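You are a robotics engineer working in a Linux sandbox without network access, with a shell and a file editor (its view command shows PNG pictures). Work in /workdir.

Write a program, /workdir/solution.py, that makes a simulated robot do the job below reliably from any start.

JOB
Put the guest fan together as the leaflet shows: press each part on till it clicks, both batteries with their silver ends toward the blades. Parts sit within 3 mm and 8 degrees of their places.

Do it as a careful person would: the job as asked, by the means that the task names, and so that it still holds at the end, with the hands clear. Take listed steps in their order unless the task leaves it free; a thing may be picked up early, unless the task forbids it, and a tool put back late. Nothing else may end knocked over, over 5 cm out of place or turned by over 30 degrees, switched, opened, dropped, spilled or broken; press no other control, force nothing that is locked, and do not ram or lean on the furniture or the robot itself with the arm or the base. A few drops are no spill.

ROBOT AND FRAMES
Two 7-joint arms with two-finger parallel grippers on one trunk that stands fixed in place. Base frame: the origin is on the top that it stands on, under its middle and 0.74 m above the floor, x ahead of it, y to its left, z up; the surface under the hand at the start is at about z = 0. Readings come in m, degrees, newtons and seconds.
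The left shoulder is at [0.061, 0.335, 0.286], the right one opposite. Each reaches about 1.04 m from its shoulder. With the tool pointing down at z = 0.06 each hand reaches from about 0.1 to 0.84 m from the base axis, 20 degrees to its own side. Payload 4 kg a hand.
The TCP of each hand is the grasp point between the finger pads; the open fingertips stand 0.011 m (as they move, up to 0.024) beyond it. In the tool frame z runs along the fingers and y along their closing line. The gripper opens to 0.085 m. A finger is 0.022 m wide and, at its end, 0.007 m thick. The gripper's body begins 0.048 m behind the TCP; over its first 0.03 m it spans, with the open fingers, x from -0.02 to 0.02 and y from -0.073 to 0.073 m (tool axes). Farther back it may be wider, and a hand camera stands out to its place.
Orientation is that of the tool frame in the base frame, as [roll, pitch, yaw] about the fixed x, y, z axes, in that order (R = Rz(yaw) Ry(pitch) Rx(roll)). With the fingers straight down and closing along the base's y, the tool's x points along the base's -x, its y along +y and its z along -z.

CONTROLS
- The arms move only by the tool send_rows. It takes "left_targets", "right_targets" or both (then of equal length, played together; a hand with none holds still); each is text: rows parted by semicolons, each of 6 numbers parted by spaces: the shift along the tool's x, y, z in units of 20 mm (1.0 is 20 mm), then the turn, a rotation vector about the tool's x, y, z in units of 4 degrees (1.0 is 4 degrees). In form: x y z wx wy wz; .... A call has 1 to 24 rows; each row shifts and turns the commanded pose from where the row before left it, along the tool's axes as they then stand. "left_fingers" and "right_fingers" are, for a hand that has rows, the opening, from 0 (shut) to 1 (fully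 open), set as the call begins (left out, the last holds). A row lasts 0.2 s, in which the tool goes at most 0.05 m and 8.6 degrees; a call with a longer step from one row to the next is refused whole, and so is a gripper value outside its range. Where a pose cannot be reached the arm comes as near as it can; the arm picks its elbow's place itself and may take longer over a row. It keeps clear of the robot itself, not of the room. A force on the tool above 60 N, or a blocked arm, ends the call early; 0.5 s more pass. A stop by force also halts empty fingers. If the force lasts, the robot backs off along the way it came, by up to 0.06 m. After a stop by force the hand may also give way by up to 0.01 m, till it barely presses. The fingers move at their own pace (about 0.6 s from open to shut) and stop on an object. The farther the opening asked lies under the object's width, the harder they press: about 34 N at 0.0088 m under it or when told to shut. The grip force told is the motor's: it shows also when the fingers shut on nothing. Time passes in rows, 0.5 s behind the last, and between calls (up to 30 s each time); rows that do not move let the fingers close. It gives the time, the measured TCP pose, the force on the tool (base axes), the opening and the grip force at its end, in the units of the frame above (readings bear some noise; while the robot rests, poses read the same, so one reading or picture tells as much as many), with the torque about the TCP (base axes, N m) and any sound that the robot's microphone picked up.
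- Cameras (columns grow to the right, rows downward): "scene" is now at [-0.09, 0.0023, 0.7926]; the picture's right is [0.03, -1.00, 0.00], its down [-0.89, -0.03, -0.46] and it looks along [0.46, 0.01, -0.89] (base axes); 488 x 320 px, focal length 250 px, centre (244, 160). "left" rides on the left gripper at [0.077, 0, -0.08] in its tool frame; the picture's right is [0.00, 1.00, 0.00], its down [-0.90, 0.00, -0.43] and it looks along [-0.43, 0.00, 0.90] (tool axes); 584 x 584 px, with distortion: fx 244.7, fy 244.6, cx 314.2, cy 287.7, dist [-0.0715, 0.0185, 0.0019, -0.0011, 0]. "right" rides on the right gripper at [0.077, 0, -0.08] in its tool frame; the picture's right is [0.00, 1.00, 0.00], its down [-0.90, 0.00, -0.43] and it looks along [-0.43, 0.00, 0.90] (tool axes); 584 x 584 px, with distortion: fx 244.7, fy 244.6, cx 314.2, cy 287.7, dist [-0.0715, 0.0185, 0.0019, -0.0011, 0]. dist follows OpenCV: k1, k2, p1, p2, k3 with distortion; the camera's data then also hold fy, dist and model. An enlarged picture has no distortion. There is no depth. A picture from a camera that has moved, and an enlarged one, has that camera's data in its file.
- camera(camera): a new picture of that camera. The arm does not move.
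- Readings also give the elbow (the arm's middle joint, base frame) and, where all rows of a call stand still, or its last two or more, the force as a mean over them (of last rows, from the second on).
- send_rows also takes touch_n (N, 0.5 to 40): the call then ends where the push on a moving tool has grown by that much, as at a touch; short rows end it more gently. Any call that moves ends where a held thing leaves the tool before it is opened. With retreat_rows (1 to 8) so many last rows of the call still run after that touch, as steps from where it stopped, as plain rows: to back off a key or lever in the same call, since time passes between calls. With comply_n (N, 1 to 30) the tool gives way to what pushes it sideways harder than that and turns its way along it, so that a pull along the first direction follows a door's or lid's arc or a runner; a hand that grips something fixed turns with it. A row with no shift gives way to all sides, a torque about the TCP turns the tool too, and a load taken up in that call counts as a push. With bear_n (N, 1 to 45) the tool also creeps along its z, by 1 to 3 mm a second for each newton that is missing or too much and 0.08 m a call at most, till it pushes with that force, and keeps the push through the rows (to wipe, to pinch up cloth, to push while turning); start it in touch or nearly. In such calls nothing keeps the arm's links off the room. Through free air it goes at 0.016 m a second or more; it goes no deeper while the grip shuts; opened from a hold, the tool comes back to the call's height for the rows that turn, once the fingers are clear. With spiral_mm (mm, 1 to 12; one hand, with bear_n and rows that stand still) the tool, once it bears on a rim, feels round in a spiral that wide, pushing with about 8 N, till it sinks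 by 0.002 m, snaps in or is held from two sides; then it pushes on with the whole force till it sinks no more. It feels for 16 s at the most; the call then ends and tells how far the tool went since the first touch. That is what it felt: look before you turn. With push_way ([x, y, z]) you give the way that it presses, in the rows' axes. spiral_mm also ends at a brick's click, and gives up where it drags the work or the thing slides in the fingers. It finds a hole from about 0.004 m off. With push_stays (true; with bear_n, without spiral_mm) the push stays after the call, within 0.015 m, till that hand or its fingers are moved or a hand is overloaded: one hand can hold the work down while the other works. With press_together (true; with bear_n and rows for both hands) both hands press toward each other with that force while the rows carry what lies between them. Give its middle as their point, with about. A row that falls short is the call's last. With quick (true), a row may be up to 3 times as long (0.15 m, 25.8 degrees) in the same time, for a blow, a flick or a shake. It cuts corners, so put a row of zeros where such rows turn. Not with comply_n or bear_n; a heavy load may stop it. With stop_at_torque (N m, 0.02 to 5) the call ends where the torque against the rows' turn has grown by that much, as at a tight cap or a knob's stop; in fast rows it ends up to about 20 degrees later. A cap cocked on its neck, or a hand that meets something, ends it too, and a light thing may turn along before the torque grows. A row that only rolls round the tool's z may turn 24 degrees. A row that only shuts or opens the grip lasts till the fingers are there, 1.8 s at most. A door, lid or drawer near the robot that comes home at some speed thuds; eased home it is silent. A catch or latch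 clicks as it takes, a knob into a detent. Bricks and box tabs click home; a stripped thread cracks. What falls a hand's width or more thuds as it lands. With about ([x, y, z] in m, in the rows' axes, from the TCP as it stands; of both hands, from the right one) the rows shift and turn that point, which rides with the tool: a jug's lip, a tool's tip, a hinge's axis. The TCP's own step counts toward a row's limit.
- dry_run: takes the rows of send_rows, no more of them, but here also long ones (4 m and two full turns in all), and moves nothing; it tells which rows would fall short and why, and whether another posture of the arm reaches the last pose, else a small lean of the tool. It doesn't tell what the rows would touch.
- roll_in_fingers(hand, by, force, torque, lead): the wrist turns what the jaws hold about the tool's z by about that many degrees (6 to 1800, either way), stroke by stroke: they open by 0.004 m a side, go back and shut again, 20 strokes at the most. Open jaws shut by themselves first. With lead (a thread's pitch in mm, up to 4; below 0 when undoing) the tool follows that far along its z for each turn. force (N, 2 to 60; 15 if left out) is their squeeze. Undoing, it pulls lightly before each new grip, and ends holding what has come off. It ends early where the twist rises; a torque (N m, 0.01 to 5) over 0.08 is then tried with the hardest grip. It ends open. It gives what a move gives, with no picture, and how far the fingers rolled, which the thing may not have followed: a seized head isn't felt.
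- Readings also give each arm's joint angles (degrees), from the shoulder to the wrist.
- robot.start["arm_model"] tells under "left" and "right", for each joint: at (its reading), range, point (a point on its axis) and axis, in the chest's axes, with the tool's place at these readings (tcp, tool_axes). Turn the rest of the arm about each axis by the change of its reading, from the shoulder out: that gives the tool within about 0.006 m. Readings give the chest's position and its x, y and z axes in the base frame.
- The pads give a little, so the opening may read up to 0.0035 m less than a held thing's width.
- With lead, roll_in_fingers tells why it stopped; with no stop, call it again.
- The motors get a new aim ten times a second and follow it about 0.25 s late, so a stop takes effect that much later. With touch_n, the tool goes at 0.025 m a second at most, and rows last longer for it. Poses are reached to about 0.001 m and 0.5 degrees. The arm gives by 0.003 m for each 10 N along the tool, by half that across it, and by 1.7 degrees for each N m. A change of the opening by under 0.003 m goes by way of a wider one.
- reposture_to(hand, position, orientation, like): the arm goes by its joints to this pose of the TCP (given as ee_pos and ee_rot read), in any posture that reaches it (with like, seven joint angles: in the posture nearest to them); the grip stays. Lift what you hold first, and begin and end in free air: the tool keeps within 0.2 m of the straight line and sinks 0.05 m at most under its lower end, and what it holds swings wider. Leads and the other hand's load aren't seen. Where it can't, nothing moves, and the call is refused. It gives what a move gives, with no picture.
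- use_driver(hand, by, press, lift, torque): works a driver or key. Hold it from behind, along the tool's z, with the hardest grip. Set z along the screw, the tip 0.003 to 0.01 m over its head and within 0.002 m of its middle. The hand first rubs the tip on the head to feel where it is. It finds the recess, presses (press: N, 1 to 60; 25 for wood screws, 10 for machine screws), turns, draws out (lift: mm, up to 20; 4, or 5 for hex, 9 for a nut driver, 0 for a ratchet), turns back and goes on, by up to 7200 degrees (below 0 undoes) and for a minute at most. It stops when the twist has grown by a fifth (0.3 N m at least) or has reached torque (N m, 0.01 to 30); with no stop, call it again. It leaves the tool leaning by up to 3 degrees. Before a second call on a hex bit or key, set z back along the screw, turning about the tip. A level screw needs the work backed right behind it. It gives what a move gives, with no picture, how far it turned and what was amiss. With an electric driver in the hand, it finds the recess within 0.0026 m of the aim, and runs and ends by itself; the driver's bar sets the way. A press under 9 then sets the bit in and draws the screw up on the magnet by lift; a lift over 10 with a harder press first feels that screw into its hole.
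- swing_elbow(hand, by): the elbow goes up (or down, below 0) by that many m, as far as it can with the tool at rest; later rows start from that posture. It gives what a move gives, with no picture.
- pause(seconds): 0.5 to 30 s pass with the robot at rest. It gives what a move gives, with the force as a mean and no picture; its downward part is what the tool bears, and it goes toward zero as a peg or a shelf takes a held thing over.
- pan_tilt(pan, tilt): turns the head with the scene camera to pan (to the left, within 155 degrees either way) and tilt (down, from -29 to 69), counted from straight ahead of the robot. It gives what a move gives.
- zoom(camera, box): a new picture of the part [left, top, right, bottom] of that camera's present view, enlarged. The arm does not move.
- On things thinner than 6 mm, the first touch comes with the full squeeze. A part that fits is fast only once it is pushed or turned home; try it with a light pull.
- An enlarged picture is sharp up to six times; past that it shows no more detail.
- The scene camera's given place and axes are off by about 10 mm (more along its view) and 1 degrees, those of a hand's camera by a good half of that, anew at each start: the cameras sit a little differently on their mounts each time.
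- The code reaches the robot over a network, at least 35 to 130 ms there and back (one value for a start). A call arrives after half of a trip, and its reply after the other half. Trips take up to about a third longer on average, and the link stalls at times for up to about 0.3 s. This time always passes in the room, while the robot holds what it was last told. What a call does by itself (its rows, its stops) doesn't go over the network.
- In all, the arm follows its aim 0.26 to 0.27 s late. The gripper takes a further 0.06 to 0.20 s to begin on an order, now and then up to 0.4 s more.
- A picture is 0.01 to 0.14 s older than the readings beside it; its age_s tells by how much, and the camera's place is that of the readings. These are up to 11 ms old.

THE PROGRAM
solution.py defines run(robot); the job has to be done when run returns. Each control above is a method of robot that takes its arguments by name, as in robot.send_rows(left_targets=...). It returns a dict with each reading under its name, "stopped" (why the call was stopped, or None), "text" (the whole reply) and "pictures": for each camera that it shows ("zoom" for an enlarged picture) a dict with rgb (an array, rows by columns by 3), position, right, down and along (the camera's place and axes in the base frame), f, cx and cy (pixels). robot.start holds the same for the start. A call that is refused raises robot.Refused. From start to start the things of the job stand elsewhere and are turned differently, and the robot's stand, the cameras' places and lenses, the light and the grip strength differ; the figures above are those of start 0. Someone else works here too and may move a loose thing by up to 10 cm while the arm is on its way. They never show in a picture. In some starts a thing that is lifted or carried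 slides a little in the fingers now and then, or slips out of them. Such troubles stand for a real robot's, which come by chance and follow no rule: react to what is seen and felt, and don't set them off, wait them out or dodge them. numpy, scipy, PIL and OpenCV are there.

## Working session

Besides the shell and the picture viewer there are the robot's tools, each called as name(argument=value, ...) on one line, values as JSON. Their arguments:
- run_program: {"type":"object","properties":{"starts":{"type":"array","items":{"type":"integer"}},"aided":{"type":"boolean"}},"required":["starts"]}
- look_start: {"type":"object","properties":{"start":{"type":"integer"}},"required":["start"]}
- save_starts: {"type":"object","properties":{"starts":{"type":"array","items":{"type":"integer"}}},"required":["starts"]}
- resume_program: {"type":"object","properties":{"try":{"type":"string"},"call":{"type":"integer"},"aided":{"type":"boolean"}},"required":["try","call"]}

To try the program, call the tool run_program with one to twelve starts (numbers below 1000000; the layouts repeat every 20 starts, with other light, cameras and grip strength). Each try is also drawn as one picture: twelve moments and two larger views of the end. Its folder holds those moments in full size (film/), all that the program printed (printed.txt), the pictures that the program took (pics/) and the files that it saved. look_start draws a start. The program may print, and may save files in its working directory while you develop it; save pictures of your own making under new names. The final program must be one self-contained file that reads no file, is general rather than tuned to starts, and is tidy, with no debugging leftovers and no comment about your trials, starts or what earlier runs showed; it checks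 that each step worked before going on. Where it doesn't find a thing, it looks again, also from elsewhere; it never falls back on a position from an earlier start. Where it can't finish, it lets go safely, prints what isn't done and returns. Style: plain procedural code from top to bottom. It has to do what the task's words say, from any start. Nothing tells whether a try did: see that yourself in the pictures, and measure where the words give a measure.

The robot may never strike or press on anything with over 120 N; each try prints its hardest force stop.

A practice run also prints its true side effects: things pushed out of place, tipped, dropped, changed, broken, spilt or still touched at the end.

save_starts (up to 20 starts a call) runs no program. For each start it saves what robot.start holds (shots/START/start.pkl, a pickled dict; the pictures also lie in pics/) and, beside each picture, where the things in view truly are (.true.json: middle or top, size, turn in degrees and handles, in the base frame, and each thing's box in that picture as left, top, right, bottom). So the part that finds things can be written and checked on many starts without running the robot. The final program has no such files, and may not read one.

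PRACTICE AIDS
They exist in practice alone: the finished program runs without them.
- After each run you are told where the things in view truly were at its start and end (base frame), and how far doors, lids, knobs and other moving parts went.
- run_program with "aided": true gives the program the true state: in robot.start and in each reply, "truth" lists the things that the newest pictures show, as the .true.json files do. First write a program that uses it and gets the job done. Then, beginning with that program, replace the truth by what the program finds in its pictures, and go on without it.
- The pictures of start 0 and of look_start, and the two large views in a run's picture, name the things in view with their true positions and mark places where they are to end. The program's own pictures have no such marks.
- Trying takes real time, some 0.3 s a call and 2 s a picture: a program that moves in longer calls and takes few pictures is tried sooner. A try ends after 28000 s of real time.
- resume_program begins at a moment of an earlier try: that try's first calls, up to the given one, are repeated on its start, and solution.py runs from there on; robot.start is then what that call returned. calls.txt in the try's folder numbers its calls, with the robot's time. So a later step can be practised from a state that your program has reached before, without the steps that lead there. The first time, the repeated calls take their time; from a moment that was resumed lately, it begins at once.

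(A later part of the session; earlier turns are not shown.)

run_program(starts=[311,312,313,314,315,316,317,318,319,320])

```text
start 311: the program ran to its end; ended at 1400 s after 859 calls; force stops 0; side effects: none; picture: runs/077_start311/film.png
truly, at the start (base frame, m): fan body middle [0.329, 0.083, 0.013], turned 179.0 degrees; fan motor middle [0.526, 0.184, 0.015], turned -133.0 degrees; five-blade rotor middle [0.303, 0.432, 0.016], turned -90.0 degrees; rotor cap middle [0.197, 0.353, 0.006], turned 26.0 degrees; fan guard middle [0.449, 0.439, 0.021], turned 56.0 degrees; blue battery middle [0.502, -0.031, 0.007], turned 11.0 degrees; blue battery middle [0.285, -0.264, 0.012], turned -58.0 degrees; battery cover middle [0.283, -0.144, 0.014], turned 115.0 degrees; switch cap middle [0.19, -0.081, 0.006], turned -43.0 degrees; fan handle tray middle [0.347, -0.188, 0.006], turned -87.0 degrees; fan head tray middle [0.371, 0.395, 0.006], turned -90.0 degrees; guest fan leaflet middle [0.663, 0.171, 0.133], turned -91.0 degrees
truly, at the end (base frame, m): fan body middle [0.334, 0.078, 0.013], turned 178.0 degrees; fan motor middle [0.406, 0.075, 0.019], turned -166.0 degrees; five-blade rotor middle [0.407, 0.072, 0.032], turned -84.0 degrees; rotor cap middle [0.406, 0.075, 0.044], turned 70.0 degrees; fan guard middle [0.406, 0.075, 0.037], turned 99.0 degrees; blue battery middle [0.3, 0.079, 0.02], turned 177.0 degrees; battery cover middle [0.272, 0.08, 0.021], turned 177.0 degrees; switch cap middle [0.468, 0.014, 0.006], turned -54.0 degrees
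Trying again: the switch cap has not stayed on its stem
Not fitted: switch cap

start 312: the program ran to its end; ended at 774 s after 517 calls; force stops 0; side effects: none; picture: runs/077_start312/film.png
truly, at the start (base frame, m): fan body middle [0.196, 0.035, 0.013], turned 5.0 degrees; fan motor middle [0.197, 0.21, 0.02], turned 64.0 degrees; five-blade rotor middle [0.252, 0.293, 0.016], turned -91.0 degrees; rotor cap middle [0.285, 0.122, 0.006], turned -71.0 degrees; fan guard middle [0.38, 0.273, 0.021], turned -16.0 degrees; blue battery middle [0.343, -0.325, 0.012], turned -159.0 degrees; blue battery middle [0.333, -0.235, 0.012], turned 7.0 degrees; battery cover middle [0.186, -0.328, 0.012], turned 89.0 degrees; switch cap middle [0.275, -0.261, 0.011], turned -170.0 degrees; guest fan leaflet middle [0.581, -0.087, 0.133], turned -89.0 degrees; fan head tray middle [0.319, 0.254, 0.006], turned -91.0 degrees; fan handle tray middle [0.32, -0.318, 0.006], turned -88.0 degrees
truly, at the end (base frame, m): fan body middle [0.203, 0.035, 0.013], turned 4.0 degrees; fan motor middle [0.131, 0.03, 0.019], turned 69.0 degrees; five-blade rotor middle [0.133, 0.028, 0.032], turned -47.0 degrees; rotor cap middle [0.131, 0.03, 0.044], turned 39.0 degrees; fan guard middle [0.131, 0.03, 0.037], turned 78.0 degrees; battery cover middle [0.265, 0.04, 0.021], turned -175.0 degrees; switch cap middle [0.194, 0.035, 0.018], turned -17.0 degrees
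Trying again: the battery is no longer where it was
The fan is put together.

start 313: the program ran to its end; ended at 712 s after 492 calls; force stops 0; side effects: none; picture: runs/077_start313/film.png
truly, at the start (base frame, m): fan body middle [0.29, -0.011, 0.013], turned -82.0 degrees; fan motor middle [0.186, 0.108, 0.015], turned 176.0 degrees; five-blade rotor middle [0.216, 0.373, 0.016], turned 42.0 degrees; rotor cap middle [0.1, 0.176, 0.006], turned -159.0 degrees; fan guard middle [0.356, 0.343, 0.021], turned 12.0 degrees; blue battery middle [0.413, -0.091, 0.007], turned -24.0 degrees; blue battery middle [0.194, -0.291, 0.012], turned 100.0 degrees; battery cover middle [0.34, -0.338, 0.014], turned 88.0 degrees; switch cap middle [0.192, -0.057, 0.006], turned 179.0 degrees; guest fan leaflet middle [0.606, 0.077, 0.133], turned -94.0 degrees; fan head tray middle [0.302, 0.314, 0.006], turned -90.0 degrees; fan handle tray middle [0.31, -0.31, 0.006], turned -84.0 degrees
truly, at the end (base frame, m): fan body middle [0.289, -0.007, 0.013], turned -81.0 degrees; fan motor middle [0.278, 0.064, 0.019], turned 168.0 degrees; five-blade rotor middle [0.281, 0.063, 0.032], turned -20.0 degrees; fan guard middle [0.278, 0.064, 0.037], turned -38.0 degrees; battery cover middle [0.299, -0.069, 0.021], turned 99.0 degrees
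Trying again: the motor is no longer where it was
The fan is put together.

start 314: the program ran to its end; ended at 595 s after 394 calls; force stops 0; side effects: none; picture: runs/077_start314/film.png
truly, at the start (base frame, m): fan body middle [0.385, -0.004, 0.013], turned -52.0 degrees; fan motor middle [0.365, 0.355, 0.02], turned -70.0 degrees; five-blade rotor middle [0.278, 0.309, 0.016], turned -83.0 degrees; rotor cap middle [0.221, 0.012, 0.006], turned 65.0 degrees; fan guard middle [0.401, 0.245, 0.021], turned 95.0 degrees; blue battery middle [0.228, -0.299, 0.012], turned 17.0 degrees; blue battery middle [0.201, -0.049, 0.007], turned -136.0 degrees; battery cover middle [0.369, -0.414, 0.014], turned 124.0 degrees; switch cap middle [0.393, -0.301, 0.011], turned -35.0 degrees; guest fan leaflet middle [0.652, -0.02, 0.133], turned -94.0 degrees; fan head tray middle [0.35, 0.28, 0.006], turned -83.0 degrees; fan handle tray middle [0.331, -0.342, 0.006], turned -111.0 degrees
truly, at the end (base frame, m): fan body middle [0.388, -0.009, 0.013], turned -52.0 degrees; fan motor middle [0.343, 0.048, 0.019], turned -123.0 degrees; five-blade rotor middle [0.343, 0.045, 0.032], turned -106.0 degrees; fan guard middle [0.343, 0.048, 0.037], turned 88.0 degrees; battery cover middle [0.426, -0.058, 0.021], turned 128.0 degrees
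The fan is put together.

start 315: the program ran to its end; ended at 656 s after 465 calls; force stops 0; side effects: none; picture: runs/077_start315/film.png
truly, at the start (base frame, m): fan body middle [0.251, 0.058, 0.013], turned -80.0 degrees; fan motor middle [0.282, 0.266, 0.02], turned 172.0 degrees; five-blade rotor middle [0.249, 0.373, 0.016], turned -89.0 degrees; rotor cap middle [0.276, 0.309, 0.011], turned 86.0 degrees; fan guard middle [0.392, 0.293, 0.021], turned 26.0 degrees; blue battery middle [0.25, -0.238, 0.012], turned -8.0 degrees; blue battery middle [0.137, -0.191, 0.007], turned 77.0 degrees; battery cover middle [0.395, -0.237, 0.014], turned 136.0 degrees; guest fan leaflet middle [0.615, 0.047, 0.133], turned -91.0 degrees; fan handle tray middle [0.321, -0.225, 0.006], turned -90.0 degrees; fan head tray middle [0.318, 0.337, 0.006], turned -89.0 degrees
truly, at the end (base frame, m): fan body middle [0.251, 0.056, 0.013], turned -81.0 degrees; fan motor middle [0.24, 0.127, 0.019], turned -103.0 degrees; five-blade rotor middle [0.242, 0.125, 0.032], turned -59.0 degrees; rotor cap middle [0.24, 0.127, 0.044], turned 170.0 degrees; fan guard middle [0.24, 0.127, 0.037], turned 66.0 degrees; battery cover middle [0.261, -0.006, 0.021], turned 99.0 degrees
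Trying again: the battery is no longer where it was
The fan is put together.

start 316: the program ran to its end; ended at 563 s after 402 calls; force stops 0; side effects: none; picture: runs/077_start316/film.png
truly, at the start (base frame, m): fan body middle [0.334, 0.065, 0.013], turned -95.0 degrees; fan motor middle [0.214, 0.171, 0.015], turned -100.0 degrees; five-blade rotor middle [0.274, 0.295, 0.016], turned 96.0 degrees; rotor cap middle [0.435, 0.109, 0.006], turned 178.0 degrees; fan guard middle [0.415, 0.322, 0.021], turned 11.0 degrees; blue battery middle [0.504, -0.006, 0.007], turned -47.0 degrees; blue battery middle [0.229, -0.087, 0.007], turned 9.0 degrees; battery cover middle [0.402, -0.214, 0.014], turned -87.0 degrees; switch cap middle [0.26, -0.311, 0.011], turned -164.0 degrees; guest fan leaflet middle [0.655, 0.07, 0.133], turned -86.0 degrees; fan head tray middle [0.339, 0.342, 0.006], turned -87.0 degrees; fan handle tray middle [0.334, -0.237, 0.006], turned -87.0 degrees
truly, at the end (base frame, m): fan body middle [0.337, 0.063, 0.013], turned -95.0 degrees; fan motor middle [0.343, 0.136, 0.019], turned -31.0 degrees; five-blade rotor middle [0.34, 0.136, 0.032], turned 173.0 degrees; rotor cap middle [0.343, 0.136, 0.044], turned -83.0 degrees; fan guard middle [0.343, 0.136, 0.037], turned -24.0 degrees; blue battery middle [0.334, 0.03, 0.02], turned -95.0 degrees; blue battery middle [0.329, -0.027, 0.02], turned -95.0 degrees; battery cover middle [0.331, 0.002, 0.021], turned -96.0 degrees
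The fan is put together.

start 317: the program ran to its end; ended at 674 s after 485 calls; force stops 0; side effects: none; picture: runs/077_start317/film.png
truly, at the start (base frame, m): fan body middle [0.324, 0.049, 0.013], turned -88.0 degrees; five-blade rotor middle [0.252, 0.334, 0.016], turned -44.0 degrees; rotor cap middle [0.178, 0.181, 0.006], turned -60.0 degrees; fan guard middle [0.39, 0.356, 0.021], turned -94.0 degrees; blue battery middle [0.421, -0.234, 0.012], turned 54.0 degrees; blue battery middle [0.146, -0.195, 0.007], turned -9.0 degrees; battery cover middle [0.126, -0.057, 0.009], turned -145.0 degrees; switch cap middle [0.385, -0.346, 0.011], turned -138.0 degrees; guest fan leaflet middle [0.59, -0.005, 0.133], turned -91.0 degrees; fan head tray middle [0.325, 0.35, 0.006], turned -94.0 degrees; fan handle tray middle [0.329, -0.242, 0.006], turned -90.0 degrees
truly, at the end (base frame, m): fan body middle [0.322, 0.047, 0.013], turned -89.0 degrees; five-blade rotor middle [0.324, 0.119, 0.032], turned -10.0 degrees; fan guard middle [0.321, 0.119, 0.037], turned -138.0 degrees; blue battery middle [0.324, -0.044, 0.02], turned -89.0 degrees; battery cover middle [0.323, -0.015, 0.021], turned -89.0 degrees
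Trying again: the motor has slid in the fingers
Trying again: the switch cap is no longer where it was
The fan is put together.

start 318: the program ran to its end; ended at 551 s after 390 calls; force stops 0; side effects: none; picture: runs/077_start318/film.png
truly, at the start (base frame, m): fan body middle [0.356, 0.031, 0.013], turned -89.0 degrees; fan motor middle [0.459, 0.227, 0.02], turned 80.0 degrees; five-blade rotor middle [0.217, 0.09, 0.011], turned 82.0 degrees; rotor cap middle [0.22, 0.177, 0.006], turned 20.0 degrees; fan guard middle [0.44, 0.347, 0.021], turned 9.0 degrees; blue battery middle [0.252, -0.036, 0.007], turned -30.0 degrees; blue battery middle [0.433, -0.208, 0.012], turned -99.0 degrees; battery cover middle [0.394, -0.335, 0.014], turned -58.0 degrees; switch cap middle [0.275, -0.396, 0.011], turned 91.0 degrees; guest fan leaflet middle [0.659, 0.015, 0.133], turned -92.0 degrees; fan head tray middle [0.376, 0.298, 0.006], turned -91.0 degrees; fan handle tray middle [0.332, -0.288, 0.006], turned -84.0 degrees
truly, at the end (base frame, m): fan body middle [0.356, 0.033, 0.013], turned -88.0 degrees; fan motor middle [0.354, 0.105, 0.019], turned 158.0 degrees; five-blade rotor middle [0.351, 0.106, 0.032], turned 165.0 degrees; rotor cap middle [0.354, 0.105, 0.044], turned 112.0 degrees; fan guard middle [0.354, 0.105, 0.037], turned -34.0 degrees; blue battery middle [0.357, -0.001, 0.019], turned -89.0 degrees; blue battery middle [0.359, -0.058, 0.02], turned -89.0 degrees; battery cover middle [0.358, -0.029, 0.021], turned 91.0 degrees
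The fan is put together.

start 319: the program ran to its end; ended at 547 s after 380 calls; force stops 0; side effects: none; picture: runs/077_start319/film.png
truly, at the start (base frame, m): fan body middle [0.358, -0.041, 0.013], turned -90.0 degrees; fan motor middle [0.355, 0.147, 0.02], turned -14.0 degrees; five-blade rotor middle [0.264, 0.276, 0.016], turned 162.0 degrees; rotor cap middle [0.231, -0.043, 0.006], turned 11.0 degrees; fan guard middle [0.412, 0.251, 0.021], turned -91.0 degrees; blue battery middle [0.456, -0.018, 0.007], turned 177.0 degrees; blue battery middle [0.255, -0.117, 0.007], turned -138.0 degrees; battery cover middle [0.463, -0.36, 0.014], turned 64.0 degrees; switch cap middle [0.39, -0.317, 0.011], turned 87.0 degrees; guest fan leaflet middle [0.637, 0.092, 0.133], turned -90.0 degrees; fan head tray middle [0.347, 0.242, 0.006], turned -91.0 degrees; fan handle tray middle [0.377, -0.322, 0.006], turned -93.0 degrees
truly, at the end (base frame, m): fan body middle [0.355, -0.035, 0.013], turned -89.0 degrees; fan motor middle [0.355, 0.037, 0.019], turned -14.0 degrees; five-blade rotor middle [0.354, 0.034, 0.032], turned -110.0 degrees; rotor cap middle [0.355, 0.037, 0.044], turned 101.0 degrees; fan guard middle [0.355, 0.037, 0.037], turned -16.0 degrees; blue battery middle [0.356, -0.126, 0.02], turned -89.0 degrees; blue battery middle [0.356, -0.069, 0.02], turned -90.0 degrees; battery cover middle [0.356, -0.097, 0.021], turned 91.0 degrees; switch cap middle [0.355, -0.027, 0.018], turned -113.0 degrees
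The fan is put together.

start 320: the program ran to its end; ended at 574 s after 400 calls; force stops 0; side effects: none; picture: runs/077_start320/film.png
truly, at the start (base frame, m): fan body middle [0.274, 0.043, 0.013], turned -12.0 degrees; fan motor middle [0.2, 0.162, 0.015], turned -36.0 degrees; five-blade rotor middle [0.301, 0.343, 0.016], turned -105.0 degrees; rotor cap middle [0.451, 0.095, 0.006], turned 92.0 degrees; fan guard middle [0.436, 0.305, 0.021], turned -90.0 degrees; blue battery middle [0.361, -0.285, 0.012], turned -111.0 degrees; blue battery middle [0.466, -0.041, 0.007], turned -99.0 degrees; battery cover middle [0.31, -0.097, 0.009], turned -30.0 degrees; switch cap middle [0.46, -0.112, 0.006], turned 24.0 degrees; guest fan leaflet middle [0.626, -0.011, 0.133], turned -91.0 degrees; fan head tray middle [0.371, 0.295, 0.006], turned -90.0 degrees; fan handle tray middle [0.335, -0.306, 0.006], turned -92.0 degrees
truly, at the end (base frame, m): fan body middle [0.276, 0.045, 0.013], turned -12.0 degrees; five-blade rotor middle [0.206, 0.057, 0.032], turned -82.0 degrees; rotor cap middle [0.205, 0.06, 0.044], turned 65.0 degrees; fan guard middle [0.205, 0.06, 0.037], turned -148.0 degrees; blue battery middle [0.309, 0.038, 0.02], turned -13.0 degrees; battery cover middle [0.337, 0.032, 0.021], turned -13.0 degrees; switch cap middle [0.268, 0.047, 0.018], turned 119.0 degrees
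The fan is put together.
```

```bash
cd /workdir; ls runs/077_start311/pics | grep png | wc -l; ls runs/077_start311/pics | grep png | tail -150 | tr '\n' ' '; sed -n 380,470p runs/077_start311/calls.txt | cut -c1-170
```

```text
173
049_zoom.png 060_zoom.png 062_zoom.png 064_zoom.png 070_zoom.png 073_zoom.png 075_zoom.png 078_zoom.png 080_zoom.png 083_zoom.png 085_zoom.png 094_zoom.png 098_zoom.png 099_zoom.png 104_zoom.png 105_zoom.png 128_zoom.png 130_zoom.png 138_zoom.png 141_zoom.png 142_zoom.png 147_zoom.png 148_zoom.png 173_zoom.png 175_zoom.png 181_zoom.png 185_zoom.png 186_zoom.png 190_zoom.png 191_zoom.png 222_zoom.png 224_zoom.png 230_zoom.png 234_zoom.png 235_zoom.png 239_zoom.png 240_zoom.png 252_zoom.png 254_zoom.png 259_zoom.png 265_zoom.png 266_zoom.png 270_zoom.png 271_zoom.png 288_zoom.png 290_zoom.png 297_zoom.png 301_zoom.png 302_zoom.png 307_zoom.png 308_zoom.png 335_zoom.png 337_zoom.png 343_zoom.png 346_zoom.png 347_zoom.png 351_zoom.png 352_zoom.png 379_zoom.png 381_zoom.png 386_zoom.png 389_zoom.png 390_zoom.png 395_zoom.png 396_zoom.png 410_zoom.png 415_scene.png 416_zoom.png 417_zoom.png 418_zoom.png 419_zoom.png 420_zoom.png 421_zoom.png 422_zoom.png 423_zoom.png 424_zoom.png 425_zoom.png 426_zoom.png 427_zoom.png 430_zoom.png 433_zoom.png 436_zoom.png 438_zoom.png 446_zoom.png 451_zoom.png 460_zoom.png 462_zoom.png 464_zoom.png 469_zoom.png 474_zoom.png 496_zoom.png 498_zoom.png 500_zoom.png 509_zoom.png 514_zoom.png 535_zoom.png 537_zoom.png 539_zoom.png 547_zoom.png 551_zoom.png 569_zoom.png 571_zoom.png 573_zoom.png 577_zoom.png 582_zoom.png 598_zoom.png 600_zoom.png 602_zoom.png 606_zoom.png 610_zoom.png 628_zoom.png 630_zoom.png 632_zoom.png 641_zoom.png 650_zoom.png 670_zoom.png 672_zoom.png 674_zoom.png 682_zoom.png 688_zoom.png 705_zoom.png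 707_zoom.png 709_zoom.png 717_zoom.png 724_zoom.png 743_zoom.png 745_zoom.png 747_zoom.png 756_zoom.png 761_zoom.png 778_zoom.png 780_zoom.png 782_zoom.png 791_zoom.png 796_zoom.png 815_zoom.png 817_zoom.png 819_zoom.png 828_zoom.png 834_zoom.png 850_zoom.png 852_zoom.png 854_zoom.png 863_zoom.png 868_zoom.png 887_zoom.png 889_zoom.png 891_zoom.png 900_zoom.png 905_zoom.png 380 526.2 s zoom
381 526.3 s zoom
382 526.3 s zoom
383 526.4 s zoom
384 541.6 s send_rows
385 546.0 s send_rows
386 546.0 s zoom
387 550.6 s send_rows
388 552.4 s send_rows
389 552.4 s zoom
390 555.0 s send_rows
391 555.1 s zoom
392 557.6 s send_rows
393 557.7 s zoom
394 568.4 s send_rows
395 571.1 s send_rows
396 574.1 s reposture_to
397 576.9 s send_rows
398 579.8 s send_rows
399 582.2 s send_rows
400 584.0 s send_rows
401 584.0 s zoom
402 584.8 s send_rows
403 587.0 s send_rows
404 588.8 s send_rows
405 588.8 s zoom
406 590.6 s send_rows
407 592.0 s send_rows
408 594.8 s send_rows
409 597.3 s send_rows
410 599.0 s send_rows
411 600.4 s send_rows
412 601.6 s send_rows
413 603.2 s send_rows
414 603.2 s zoom
415 605.8 s send_rows
416 605.8 s zoom
417 608.4 s send_rows
418 608.5 s zoom
419 617.0 s send_rows
420 619.8 s send_rows
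421 621.5 s send_rows
422 621.6 s zoom
423 622.4 s send_rows
424 624.1 s send_rows
425 624.9 s send_rows
426 626.9 s send_rows
427 626.9 s zoom
428 628.8 s send_rows
429 631.4 s send_rows
430 633.2 s send_rows
431 634.5 s send_rows
432 635.9 s send_rows
433 638.0 s swing_elbow
434 638.7 s send_rows
435 639.9 s send_rows
436 642.8 s send_rows
437 645.2 s send_rows
438 647.0 s send_rows
439 648.4 s send_rows
440 649.6 s send_rows
441 650.8 s send_rows
442 652.3 s send_rows
443 653.6 s send_rows
444 655.2 s send_rows
445 657.4 s send_rows
446 659.7 s swing_elbow
447 660.9 s send_rows
448 660.9 s zoom
449 663.5 s send_rows
450 663.6 s zoom
451 666.1 s send_rows
452 666.2 s zoom
453 673.5 s send_rows
454 675.8 s send_rows
455 679.2 s reposture_to
456 682.2 s send_rows
457 685.2 s send_rows
458 687.1 s send_rows
459 688.9 s send_rows
460 688.9 s zoom
461 689.7 s send_rows
462 691.7 s send_rows
463 692.5 s send_rows
464 694.5 s send_rows
465 694.5 s zoom
466 696.3 s send_rows
467 698.0 s send_rows
468 699.1 s send_rows
469 702.0 s swing_elbow
470 702.7 s send_rows
```

View /workdir/runs/077_start311/film.png

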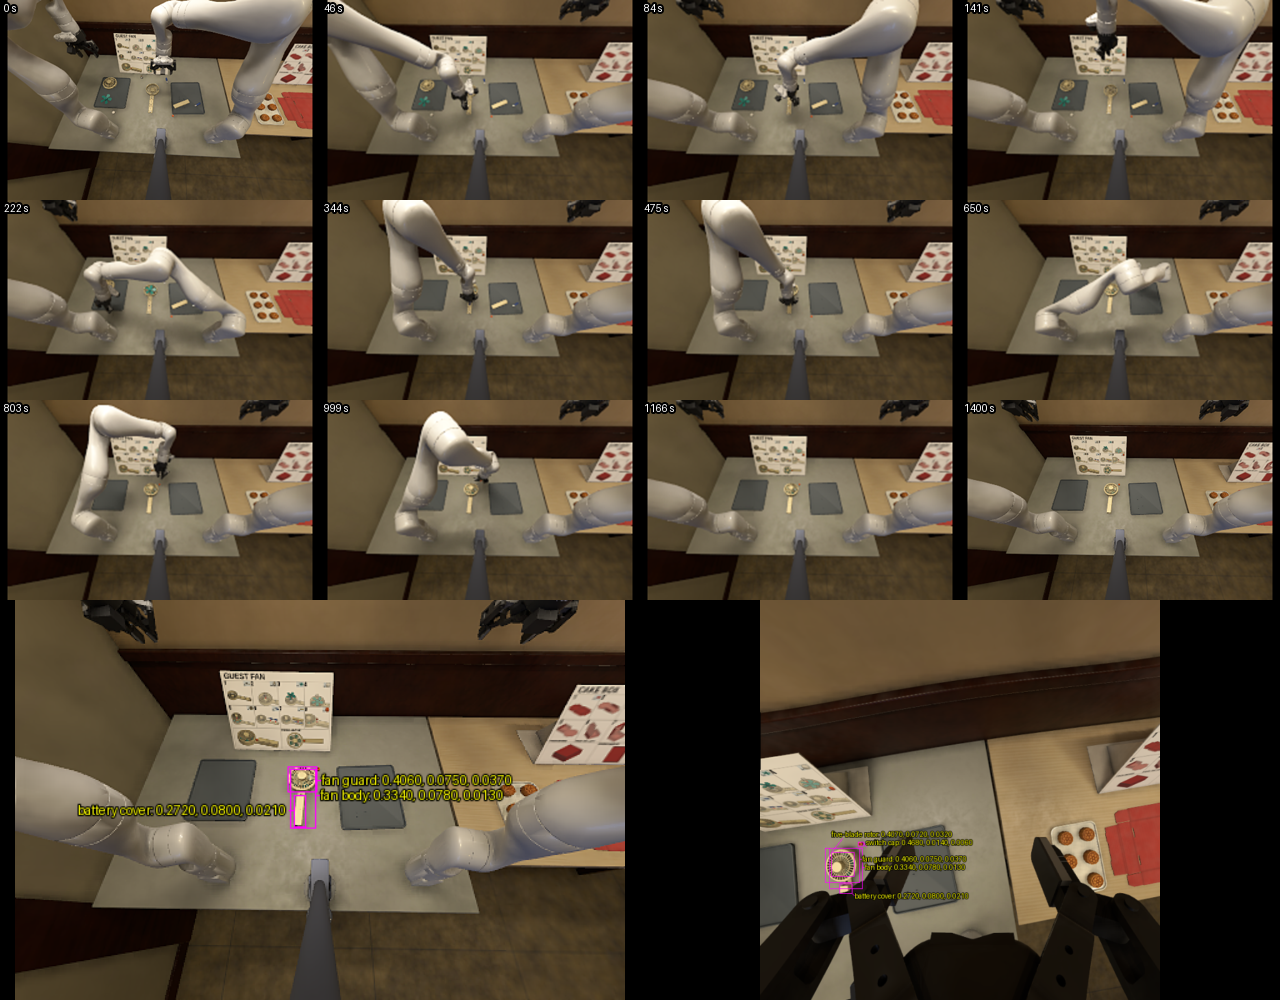

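```bash
cd /workdir && sed -n 345,720p src/p4.py
```

```text
def set_down(hand):
    """Stand the held part on a free place of the table or of a tray, as upright as the grip allows."""
    kind = state["held"]["kind"]
    for pose in stopovers(hand)[:4]:
        state["last_place"] = pose[0]
        carry(hand, pose)
        if not follow(hand, [tool_for(raised(pose, 0.01))], step=0.005, touch_n=3):
            follow(hand, [tool_for(raised(pose, -0.008))], step=0.0015, touch_n=3)
        position, axes = held_pose(hand)
        if position[2] < pose[0][2] + 0.007:
            if "end" in state["held"]["grip"]:
                lay_flat(hand)
            let_go(hand)
            state["things"].append(dict(kind=kind, pose=(np.r_[position[:2], floor_at(position)], turn("z", heading(axes[:, 0])))))
            return
    raise Trouble("there is no free place for the %s" % kind)


def line_up(hand, step, spin, height):
    """Bring the held part this high over its seat, looking at the fan and at the part on the way."""
    lift_to(hand, measured(hand)[0][2] + CARRY_HEIGHT - held_pose(hand)[0][2] - 0.002)
    measure_body(hand, tool_for(raised(spun(seat_of(step), spin), CARRY_HEIGHT - STEPS[step][2])))
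    check_held(hand)
    seat, here = spun(seat_of(step), spin), state["aim"][hand]
    low = max(height + seat[0][2], skim_height(here, tool_for(seat)))
    note("skim", round(low * 1e3), (placed(inverse(state["body"]), held_pose(hand)[0]) * 1e3).round())
    move(hand, [raised(here, low - held_pose(hand)[0][2])], step=0.012)
    move(hand, [tool_for(raised(seat, low - seat[0][2]))], step=0.015)
    move(hand, [tool_for(raised(seat, height))], step=0.005, touch_n=5, rest=2)
    measure_seat(hand)


def hold_at(hand, part_pose):
    """Look at the held part once more and bring it exactly to this pose."""
    check_held(hand)
    move(hand, [tool_for(part_pose)], step=0.005)
    settle(hand, tool_for(part_pose))


def press(hand, force, above_seat):
    """Push down till it clicks, and take the load off again. above_seat() tells how far the part still has to go.

    Under load the arm swerves away from its shoulder, and a few newtons sideways lever the motor out of its clips.
    So the aim leans towards the shoulder, and gives way to whatever sideways force is left. Returns whether it clicked.
    """
    free_lag = measured(hand)[0][2] - state["aim"][hand][0][2]
    follow(hand, [raised(state["aim"][hand], -above_seat())], step=0.001, touch_n=3, rest=3)
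    (start, R), depth, given = state["aim"][hand], 0.0, np.zeros(3)
    inwards = unit((SHOULDER[hand] - start) * [1, 1, 0])
    for _ in range(60):
        trace(hand, above_seat())
        if state["clicked"] or push(hand) > (force if above_seat() < 0.0065 else 8) or above_seat() < -0.005:
            break
        depth += 0.0007
        given += 0.00012 * np.array(reading(hand, "wrist_force")) * [1, 1, 0]
        lag = measured(hand)[0][2] - (start[2] - depth) - free_lag
        follow(hand, [(start - depth * UP + 0.22 * lag * inwards + given, R)], step=0.0005, rest=4)
    lag = measured(hand)[0][2] - state["aim"][hand][0][2] - free_lag
    if lag > 0.001:
        follow(hand, [(start + (lag - 0.001 - depth) * UP + 0.5 * given, R)], step=0.0015, rest=1)
    trace(hand, above_seat())
    return state["clicked"]


def push_home(hand, kind, seat):
    """Let go of the rotor or of its cap and press it home with the fingertips. Gripped as it clicks, it would wrench the motor out.

    The fingers straddle the rotor's peg. Where the arm allows it they stand upright, so that their flat ends keep the part level.
    """
    opening, top = (0.01, HUB_HEIGHT) if kind == "rotor" else (0.0, PARTS[kind]["height"])
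    position, R = state["aim"][hand]
    if working_strain(hand, (position, tool_axes(tool_yaw(R)))) < 7:
        R = tool_axes(tool_yaw(R))
    lowest_edge = -FINGER_HALF_WIDTH * np.sign(R[2, 0]) * (abs(R[2, 0]) > 0.05)
    tool = (seat[0] + top * UP - R @ [lowest_edge, 0, fingertip(opening)], R)
    let_go(hand)
    move(hand, [raised(tool, 0.03)], step=0.01, opening=opening, rest=2)
    move(hand, [raised(tool, 0.014)], step=0.005, rest=2)
    settle(hand, raised(tool, 0.014))
    home = press(hand, FORCES[kind], lambda: measured(hand)[0][2] - tool[0][2])
    move(hand, [raised(tool, 0.02)], step=0.005)
    if not home:
        raise Trouble("the %s does not click" % kind)


def press_on(hand, step):
    """Press the held part home and let go of it."""
    kind, _, seat_height = STEPS[step]
    height = PARTS[kind]["entry"] + 0.005 - seat_height
    for nudges in (NUDGES[:3], NUDGES):
        spin = easiest_seating(hand, state["held"]["grip"], step)[1]
        line_up(hand, step, spin, height)
        seat = seat_of(step)
        for along, across, twist in nudges:
            hold_at(hand, chain(seat, (np.array([along, across, height]), turn("z", spin + twist))))
            before = state["aim"][hand]
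            if kind in LET_GO_AT:
                follow(hand, [raised(before, LET_GO_AT[kind] - height)], step=0.001, touch_n=2.5)
                note("set", kind, round((held_pose(hand)[0][2] - seat[0][2]) * 1e3, 1), reading(hand, "wrist_force"))
                if held_pose(hand)[0][2] - seat[0][2] < LET_GO_AT[kind] + 0.0025:
                    push_home(hand, kind, seat)
                    return
            elif press(hand, FORCES[kind], lambda: held_pose(hand)[0][2] - seat[0][2]):
                let_go(hand)
                return
            move(hand, [before], step=0.004, rest=2)
    raise Trouble("the %s does not click" % kind)


def set_on_stem(hand, step):
    """The fingers do not fit between guard and cover, so the switch cap is first set loosely on its stem."""
    grip = state["held"]["grip"]
    spin = easiest_seating(hand, grip, step)[1]
    height = slot_height(grip, spin)
    line_up(hand, step, spin, height + 0.007)
    hold_at(hand, raised(spun(seat_of(step), spin), height + 0.007))
    lowest = tool_for(raised(spun(seat_of(step), spin), height))
    follow(hand, [lowest], step=0.001, touch_n=2.5)
    lowest = raised(lowest, max(0.0, measured(hand)[0][2] - lowest[0][2]))
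    if settle(hand, lowest, within=0.00035, tries=28) > 0.001:
        raise Trouble("the switch cap does not come over its stem")
    state["last_place"] = seat_of(step)[0]
    let_go(hand)
    if not cap_on_stem(hand):
        raise Trouble("the switch cap has not stayed on its stem")


def best_poke(step):
    """The cost, the hand and its pose relative to the seat for pressing the switch cap with a corner of the shut fingers."""
    choices = []
    for yaw, lean, along in ((180, 36, -0.0003), (180, 31, -0.0016), (0, -33, -0.001), (0, 51, 0.0006)):
        for roll in (-15, 0, 15):
            R = turn("x", roll) @ tool_axes(yaw, lean)
            corner = R @ [-np.sign(lean) * FINGER_HALF_WIDTH, -0.004 * np.sign(R[2, 1]) * (roll != 0), fingertip(0.0)]
            touch = (np.array([along, 0, PARTS["switch cap"]["height"]]) - corner, R)
            tool = chain(seat_of(step), touch)
            for hand in HANDS:
                cost = working_strain(hand, tool) + 0.4 * state["parked"][hand]
                choices.append((cost + abs(roll) / 8 + (lean < 0) + 200 * abs(along) + 6 * failures(hand, tool), hand, touch))
    return min(choices, key=lambda choice: choice[0])


def poke_home(step):
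    """Press the switch cap home where it stands on its stem."""
    _, hand, touch = best_poke(step)
    note("poke", hand, touch[1][:, 2].round(2))
    state["failed"].append((hand, chain(seat_of(step), touch)))
    for shift in (0.0, -0.0008, 0.0008):
        set_fingers(hand, 0.0)
        measure_body(hand, raised(chain(seat_of(step), touch), 0.07))
        move(hand, [raised(chain(seat_of(step), touch), 0.07)])
        move(hand, [raised(chain(seat_of(step), touch), 0.016)], step=0.005, touch_n=5, rest=2)
        measure_seat(hand)
        tool = chain(seat_of(step), (touch[0] + [shift, 0, 0], touch[1]))
        move(hand, [raised(tool, 0.012)], step=0.005)
        settle(hand, raised(tool, 0.012))
        home = press(hand, FORCES["switch cap"], lambda: measured(hand)[0][2] - tool[0][2])
        move(hand, [raised(state["aim"][hand], 0.025)], step=0.008)
        move(hand, [raised(tool, 0.07)], step=0.02)
        if home:
            return
    raise Trouble("the switch cap does not click")


def fit_part(step, careful):
    """One try at a step of the leaflet. It ends with a click, or with the part moved to a better place."""
    kind = STEPS[step][0]
    candidates = [thing for thing in state["things"] if thing["kind"] == kind and lies_well(kind, thing["pose"])]
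    if careful or not candidates:
        thing = search_for(kind)
        candidates = [thing] if thing else [other for other in state["things"] if other["kind"] == kind]
    if not candidates:
        raise Trouble("the %s is nowhere to be seen" % kind)
    thing = candidates[0]
    if kind == "switch cap" and apart(thing["pose"], seat_of(step)) < 0.005 and tilt_of(thing["pose"]) < 30:
        poke_home(step)
        return
    if lies_well(kind, thing["pose"]):
        picks = [(best_pick(thing, grips_for(kind), step), thing) for thing in candidates]
        (cost, hand, grip, spin), thing = min(picks, key=lambda pick: pick[0][0])
        spare = best_pick(thing, grips_for(kind) + spare_grips_for(kind)) if cost > 8 else [np.inf]
        stopover = spare[0] + 5 < cost
    else:
        spare, stopover = best_rescue(thing), True
    if stopover:
        cost, hand, grip, spin = spare
    if cost > 4 or stopover: note("plan", kind, round(cost, 1), hand, grip and grip["name"][1:], spin, "stopover" * bool(stopover))
    if cost > 45:
        state["mistaken"].append((kind, thing["pose"][0]))
        raise Trouble("there is no way to grip the %s" % kind)
    pick_up(hand, thing, grip, spin)
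    if stopover:
        set_down(hand)
    elif kind == "switch cap":
        set_on_stem(hand, step)
        if not state["clicked"]:
            poke_home(step)
    else:
        press_on(hand, step)


def make_safe():
    """Set down what is held, open the hands and take them up."""
    held = state["held"]
    if held and held["step"] == state["step"] and holding(held["hand"]):
        set_down(held["hand"])
    if state["held"]:
        state["last_place"] = held_pose(held["hand"])[0]
        let_go(held["hand"])
    for hand in HANDS:
        if state["aim"][hand][0][2] < 0.08:
            follow(hand, [drawn_back(state["aim"][hand], 0.012)], step=0.005)
            set_fingers(hand, reading(hand, "gripper_width") + 0.012 * (reading(hand, "gripper_width") > 0.005))
        park(hand)


def run(robot):
    state.update(robot=robot, reading=robot.start, parked=dict.fromkeys(HANDS, False), mounts={}, held=None,
                 table_middle=0.0, leaflet=None, body=None, things=[], hints={}, last_place=np.zeros(3),
                 step=0, clicked=False, came_loose=False, failed=[], mistaken=[])
    state["aim"] = {hand: measured(hand) for hand in HANDS}
    lost_track, tries = True, 0
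    while state["step"] < len(STEPS) and tries < 15:
        tries += 1
        try:
            if lost_track:
                make_safe()
                survey()
            fit_part(state["step"], careful=tries > 1)
            lost_track = False
        except (Trouble, robot.Refused) as trouble:
            print("Trying again:", trouble)
            lost_track = True
        if state["clicked"]:
            state.update(step=state["step"] + 1, clicked=False, failed=[], mistaken=[])
            tries = 0
    for _ in range(3):
        try:
            make_safe()
            break
        except (Trouble, robot.Refused) as trouble:
            print("While taking the hands away:", trouble)
    left_over = [kind for kind, _, _ in STEPS[state["step"]:]]
    if left_over:
        print("Not fitted:", ", ".join(left_over))
    if state["came_loose"]:
        print("Not done: a part was heard to pop out of its clips after it had clicked in.")
    if not left_over and not state["came_loose"]:
        print("The fan is put together.")
```

```bash
cd /workdir && cat pv.py; python pv.py runs/077_start311 379 552 7 215 m.png; sed -n 82,254p src/p4.py
```

```text
import sys,glob,cv2,numpy as np
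from lg import sheet
d,a,b,n,s=sys.argv[1],int(sys.argv[2]),int(sys.argv[3]),int(sys.argv[4]),int(sys.argv[5])
out=sys.argv[6] if len(sys.argv)>6 else 'm.png'
T={int(l.split()[0]):l.split()[1] for l in open('runs/%s/calls.txt'%d)}
ims=[];lab=[]
for f in sorted(glob.glob('runs/%s/pics/*.png'%d),key=lambda f:int(f.split('/')[-1].split('_')[0])):
    k=int(f.split('/')[-1].split('_')[0])
    if a<=k<=b:
        im=cv2.imread(f)[:,:,::-1];q=s/max(im.shape[:2])
        ims.append(np.clip(cv2.resize(im,None,fx=q,fy=q,interpolation=cv2.INTER_AREA)*1.3,0,255).astype(np.uint8));lab.append('%s %s'%(f.split('/')[-1][:-4],T.get(k,'')))
print(len(ims));sheet(ims,n,1,out=out,labels=lab)
def grips_for(kind):
    leans = {"cover": (-12, 0, 12, 25, 38), "battery": (-10, 0, 10)}.get(kind, (-15, -8, 0, 8, 15, 22))
    shifts = {"switch cap": (-0.0042, 0.0042, 0.006), "cover": (0,), "battery": (0,)}.get(kind, (-0.003, 0, 0.003))
    return [make_grip(kind, yaw, lean, shift, slack) for yaw in ((0, 180) if kind == "battery" else (0,))
            for lean in leans for shift in shifts for slack in (0.012, 0.005)]


def spare_grips_for(kind):
    """Grips that do for moving a part to a better place, though not for fitting it."""
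    if kind == "battery":
        across = [make_grip(kind, yaw, 0, shift, 0.005) for yaw in (0, 180) for shift in (-0.01, 0.01)]
        return across + [make_grip(kind, yaw, lean, shift, 0.012, width=0.051)
                         for yaw in (90, -90) for lean in (-15, 0, 15, 25) for shift in (-0.005, 0, 0.005)]
    if kind == "cover":
        return [make_grip(kind, 0, lean, shift, 0.008) for lean in (-10, 0, 10) for shift in (-0.02, 0.02)]
    return []


def tipped_grips_for(kind):
    """Grips round the middle of a part that has tipped over: across it, or else from end to end."""
    part = PARTS[kind]
    ends = [(turn("x", roll) @ tool_axes(0, lean), part["height"] / 2, part["height"]) for roll in (90, -90) for lean in (-15, 0, 15)]
    if kind == "cover":
        ways, holds = ends, [(0, -0.004, 0.0), (0, -0.001, 0.5)]
    else:
        ways = [(tool_axes(0, lean), min(part["height"] / 2, 0.009), part["width"]) for lean in range(-180, 180, 10)]
        ways += ends[1::3] * (kind != "battery")
        holds = [(shift, depth, 400 * (0.005 - depth) + 150 * abs(shift))
                 for shift in (0, 0.004, -0.004, 0.007, -0.007) for depth in (0.002, 0.0035, 0.005)]
    return [dict(pose=(middle * UP + R @ [shift, 0, depth - fingertip(width)], R), width=width, opening=width + slack,
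                 cost=cost + (0.014 - slack) / 0.006,
                 name=(kind, "tipped", R[:, 2].round(2), R[:, 1].round(2), shift, depth))
            for R, middle, width in ways for shift, depth, cost in holds for slack in (0.012, 0.005)]


def overturning_grips():
    """Leaning grips near one end of a cover that lies on its back, for tipping it over its other end."""
    on_back = (0.0175 * UP, turn("x", 180))
    grips = [(make_grip("cover", 0, lean, 0, slack), np.sign(lean), cost + (0.014 - slack) / 0.006)
             for lean, cost in ((48, 0), (40, 1), (-36, 6)) for slack in (0.012, 0.005)]
    return [dict(grip, pose=chain(on_back, (grip["pose"][0] + [0.04 * end, 0, 0], grip["pose"][1])), end=end, cost=cost)
            for grip, end, cost in grips]


def gripping(kind, pose, grip):
    """The tool's pose for this grip on a part at this pose. The pads stay upright where the part leans only slightly."""
    position, axes = chain(pose, grip["pose"])
    if abs(axes[2, 1]) > 0.25:
        return position, axes
    levelling = Rotation.align_vectors([axes[:, 1] * [1, 1, 0]], [axes[:, 1]])[0].as_matrix()
    middle = middle_of(kind, pose)
    return middle + levelling @ (position - middle) + abs(axes[2, 1]) * grip["width"] / 2 * UP, levelling @ axes


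def most_upright(kind, grip):
    """The most upright pose in which a part held thus can be let go, relative to a place on the table."""
    if "end" in grip:
        far_end, R = np.array([-0.062 * grip["end"], 0, 0]), turn("y", -76 * grip["end"])
        return 0.0, (far_end - R @ far_end, R)
    turns = [turn("x", roll) @ tool_axes(0, lean) for roll in ((0, 50, -50) if kind == "cover" else (0,)) for lean in range(-50, 51, 10)]
    choices = []
    for R in [grip["pose"][1]] + turns:
        part = chain((np.zeros(3), R), inverse(grip["pose"]))
        lift = -min(lowest_of(kind, part), lowest_corner((np.zeros(3), R), grip["width"]))
        if hand_gap((lift * UP, R), np.zeros((0, 3))) > 0:
            choices.append((tilt_of(part) / 10 + 600 * (lowest_of(kind, part) + lift), (np.array([0, 0, part[0][2] + lift]), part[1])))
    return min(choices, key=lambda choice: choice[0])


def best_rescue(thing):
    """The cost, hand, grip and turn for picking up a part that leans, lies on something or has tipped over."""
    kind, pose = thing["kind"], thing["pose"]
    tipped = tilt_of(pose) > 40
    if tipped and kind in ("rotor", "guard"):
        return np.inf, None, None, None
    points = near(obstacles(but=thing), pose[0], 0.2)
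    close, floor = near(points, pose[0], 0.075), max(floor_at(pose[0]), lowest_of(kind, pose))
    spins = PARTS[kind]["spins"]
    choices = [(np.inf, None, None, None)]
    grips = tipped_grips_for(kind) if tipped else grips_for(kind) + spare_grips_for(kind)
    for grip in overturning_grips() if kind == "cover" and tilt_of(pose) > 135 else grips:
        tools = [(spin, gripping(kind, spun(pose, spin), grip)) for spin in spins]
        tools = [(spin, tool) for spin, tool in tools if tool[1][2, 2] < -0.65 and abs(tool[1][2, 1]) < (0.2 if tipped else 0.55)
                 and lowest_corner(tool, grip["opening"]) > floor + 0.0012 and hand_gap(tool, points) > 0]
        left_over = most_upright(kind, grip)[0] if tools else 0
        for spin, tool in tools:
            crowding = max(0.0, 0.003 - finger_gap(tool, grip["opening"], close, grip["width"]))
            cost = grip["cost"] + left_over + 30 * chain(spun(pose, spin), grip["pose"])[1][2, 1] ** 2 + min(25.0, (crowding / 0.001) ** 2)
            choices += [(cost + working_strain(hand, tool) + 6 * failures(hand, tool), hand, grip, spin) for hand in HANDS]
    return min(choices, key=lambda choice: choice[0])


def slot_height(grip, spin):
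    """How far above its seat the switch cap is when the fingers are about to meet the guard or the cover."""
    edges = np.array([[-0.0087, 0, 0.0222], [-0.011, 0, 0.0254], [0.009, 0, 0.018]])
    pose = chain((np.zeros(3), turn("z", spin)), grip["pose"])
    for height in np.arange(0.005, 0.03, 0.0005):
        if finger_gap(raised(pose, height), grip["opening"], edges) > 0.001:
            break
    return height


def failures(hand, tool):
    """How often this hand has failed in about this pose during the present step."""
    return sum(hand == other and np.linalg.norm(tool[0] - bad[0]) < 0.03 and np.trace(tool[1].T @ bad[1]) > 2.85
               for other, bad in state["failed"])


def easiest_spin(hand, pose, grip, spins, points=None):
    """The cost and the turn with which the hand best holds a part at this pose."""
    choices = []
    for spin in spins:
        tool = chain(spun(pose, spin), grip["pose"])
        cost = working_strain(hand, tool)
        if points is not None and cost < 30:
            cost += min(12.0, (max(0.0, 0.004 - finger_gap(tool, grip["opening"], points)) / 0.0016) ** 2)
            cost += 6 * failures(hand, tool)
        choices.append((cost, spin))
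    return min(choices)


def easiest_seating(hand, grip, step):
    kind = STEPS[step][0]
    if kind != "switch cap":
        return easiest_spin(hand, seat_of(step), grip, PARTS[kind]["spins"])
    return min((easiest_spin(hand, seat_of(step), grip, [spin])[0] + (slot_height(grip, spin) / 0.008) ** 3, spin)
               for spin in (0, 180))


def best_pick(thing, grips, step=None):
    """The cost, hand, grip and turn for picking a thing up; with a step, for fitting it too."""
    points = near(obstacles(but=thing), thing["pose"][0], 0.075)
    choices = []
    for hand in HANDS:
        for grip in grips:
            cost, spin = easiest_spin(hand, thing["pose"], grip, PARTS[thing["kind"]]["spins"], points)
            if step is not None and cost < 30:
                cost += easiest_seating(hand, grip, step)[0]
            choices.append((cost + grip["cost"] + 0.4 * state["parked"][hand], hand, grip, spin))
    return min(choices, key=lambda choice: choice[0])


def free_spots(kind, close_to):
    """Places on the bare table or on a tray with room for this part, the nearest and most central first."""
    points, room = obstacles(), sum(PARTS[kind]["plan"]) + 0.025
    spots = [np.array([x, y, 0.0]) for x in np.arange(0.16, 0.47, 0.02) for y in np.arange(-0.36, 0.37, 0.02)]
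    if state["leaflet"] is not None:
        spots = [spot for spot in spots if placed(inverse(state["leaflet"]), spot)[0] < -room - 0.03]
    spots = [spot + floor_at(spot) * UP for spot in spots if not len(near(points, spot, room))]
    return sorted(spots, key=lambda spot: np.linalg.norm((spot - close_to)[:2]) + 3 * max(0.0, abs(spot[1]) - 0.16))


def stopovers(hand):
    """Poses to set the held part down at, the best first: near by, and easy to fit from."""
    held, here, points = state["held"], held_pose(hand)[0], obstacles()
    kind, lying = held["kind"], most_upright(held["kind"], held["grip"])[1]
    upright, best = [grip for grip in grips_for(kind) if grip["cost"] < 0.4], []
    for spot in free_spots(kind, here)[:60:8]:
        choices = []
        for spin in range(0, 360, 30):
            pose = chain((spot, turn("z", spin)), lying)
            tool = tool_for(pose)
            cost = working_strain(hand, tool) + 5 * np.linalg.norm(spot - here)
            cost += 20 * (hand_gap(tool, points) < 0.02 * ("end" in held["grip"]) or finger_gap(tool, held["grip"]["opening"], points) < 0.005)
            if len(PARTS[kind]["spins"]) < 3 and cost < 10:
                cost += min(10.0, best_pick(dict(kind=kind, pose=(spot, turn("z", spin))), upright, held["step"])[0]) - 10
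            choices.append((cost, pose))
        cost, pose = min(choices, key=lambda choice: choice[0])
        way = route(hand, raised(state["aim"][hand], 0.03), raised(tool_for(pose), CARRY_HEIGHT))
        best.append((cost + min(10.0, max(strain(hand, tool) for tool in way) / 3), pose))
    return [pose for cost, pose in sorted(best, key=lambda choice: choice[0]) if cost < 20]

Traceback (most recent call last):
  File "/workdir/pv.py", line 5, in <module>
    T={int(l.split()[0]):l.split()[1] for l in open('runs/%s/calls.txt'%d)}
                                               ~~~~^^^^^^^^^^^^^^^^^^^^^^^
FileNotFoundError: [Errno 2] No such file or directory: 'runs/runs/077_start311/calls.txt'
```

View /workdir/m.png

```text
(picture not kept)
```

```bash
cd /workdir && python pv.py 077_start311 379 612 8 200 m.png; grep -n "def search_for" -A75 src/p3d.py; grep -n "def lies_well" -A12 src/*.py;  grep -n "def cap_on_stem" -A22 src/p*.py
```

```text
52
91:def search_for(kind):
92-    """Look closely wherever a part of this kind may be, first near where it was last. Returns it, or None."""
93-    last = state["last_place"]
94-    seen = [middle_of(kind, thing["pose"]) for thing in state["things"] if thing["kind"] == kind]
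95-    ranked = [(np.linalg.norm(place - last) - 0.1 - 0.3 * (not missing(kind)), place) for place in seen] + [(0.0, last)]
96-    ranked += [(0.1 * np.linalg.norm(place - last) - 0.08, place) for place in state["hints"]["new"]]
97-    on_fan = placed(state["body"], [[along, 0, 0.02] for along in (0, 0.09, 0.16)])
98-    ranked += [(0.5 * np.linalg.norm(place - last), place) for place in on_fan if missing(kind)]
99-    ranked += [(0.1 + np.linalg.norm(place - last), place) for place in state["hints"].get(kind, [])]
100-    places, done = [place for _, place in sorted(ranked, key=lambda entry: entry[0])], []
101-    patches = [np.array([x, y, 0.0]) for x in (0.2, 0.43) for y in (-0.36, 0.0, 0.36)]
102-    patches.sort(key=lambda patch: np.linalg.norm(patch - last))
103-    while places or patches and missing(kind):
104-        if not places:
105-            places = look_over(kind, patches.pop(0))
106-            continue
107-        place = places.pop(0)
108-        if side_gap(place) > 0.04 and all(np.linalg.norm((place - other)[:2]) > 0.03 for other in done):
109-            done.append(place)
110-            thing = examine(kind, place)
111-            if thing:
112-                return thing
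113-    return None
src/p3c.py:18:def lies_well(kind, pose):
src/p3c.py-19-    """Whether a part at this pose stands upright on the bare table or on a tray's floor."""
src/p3c.py-20-    return tilt_of(pose) < 6 and abs(pose[0][2] - floor_at(pose[0])) < 0.006 and not on_rim(kind, pose) \
src/p3c.py-21-        and np.linalg.norm((pose[0] - state["body"][0])[:2]) > 0.052
src/p3c.py-22-
src/p3c.py-23-
src/p3c.py-24-def level_guesses(picture, guess):
src/p3c.py-25-    """The poses on the table or on a tray's floor that look from this camera as the guess does."""
src/p3c.py-26-    floors = {floor_at(guess[0] + 0.02 * towards(angle)) for angle in range(0, 360, 45)} if len(trays()) == 2 else (0.0, TRAY_FLOOR)
src/p3c.py-27-    return [(ray_to_plane(picture, project(picture, guess[0]), height), turn("z", heading(guess[1][:, 0]))) for height in floors]
src/p3c.py-28-
src/p3c.py-29-
src/p3c.py-30-def measure_part(kind, guess, picture):
src/p3c.py:115:def cap_on_stem(hand):
src/p3c.py-116-    """Whether the switch cap is on its stem, as far as the hand's camera can tell from where it is."""
src/p3c.py-117-    top = placed(seat_of(state["step"]), circle(0.003, PARTS["switch cap"]["height"] + 0.001, 12))
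src/p3c.py-118-    picture = close_up(hand, top, 0.07)
src/p3c.py-119-    log("stem", picture, hand=hand)
src/p3c.py-120-    for frame, solids in picture["in_front"] + [(state["body"], fan_shape(state["step"])["planes"])]:
src/p3c.py-121-        top = top[~behind(placed(inverse(frame), picture["position"]), placed(inverse(frame), top), solids)]
src/p3c.py-122-    note("orange", len(top), sampled(picture, colour_masks(picture)["orange"], top).sum())
src/p3c.py-123-    return len(top) < 6 or sampled(picture, colour_masks(picture)["reddish"], top).mean() > 0.4
src/p3c.py-124-
src/p3c.py-125-
src/p3c.py-126-def check_held(hand):
src/p3c.py-127-    """Make sure that the part still sits in the fingers as it did, and measure just how."""
src/p3c.py-128-    held = state["held"]
src/p3c.py-129-    kind, model = held["kind"], SHAPES[held["kind"]]
src/p3c.py-130-    if not holding(hand):
src/p3c.py-131-        raise Trouble("the %s is no longer held" % kind)
src/p3c.py-132-    picture = close_up(hand, placed(held_model_pose(measured(hand)), model["points"][::7]), 0.01)
src/p3c.py-133-    tool = picture["tool"]
src/p3c.py-134-    expected, pads = spun(chain(tool, held["as_gripped"]), -held["spin"]), (placed(tool, [0, 0, 0.018]), tool[1])
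src/p3c.py-135-    log("held", picture, kind=kind, guess=expected, hand=hand)
src/p3c.py-136-    freedom = [0.002, 0.001, 0.0005, 0.5, 2, 1.5 * (kind == "rotor")]
src/p3c.py-137-    starts = [expected] + [search(picture, model, expected, reach)[1] for reach in (0.002, 0.012)]
```

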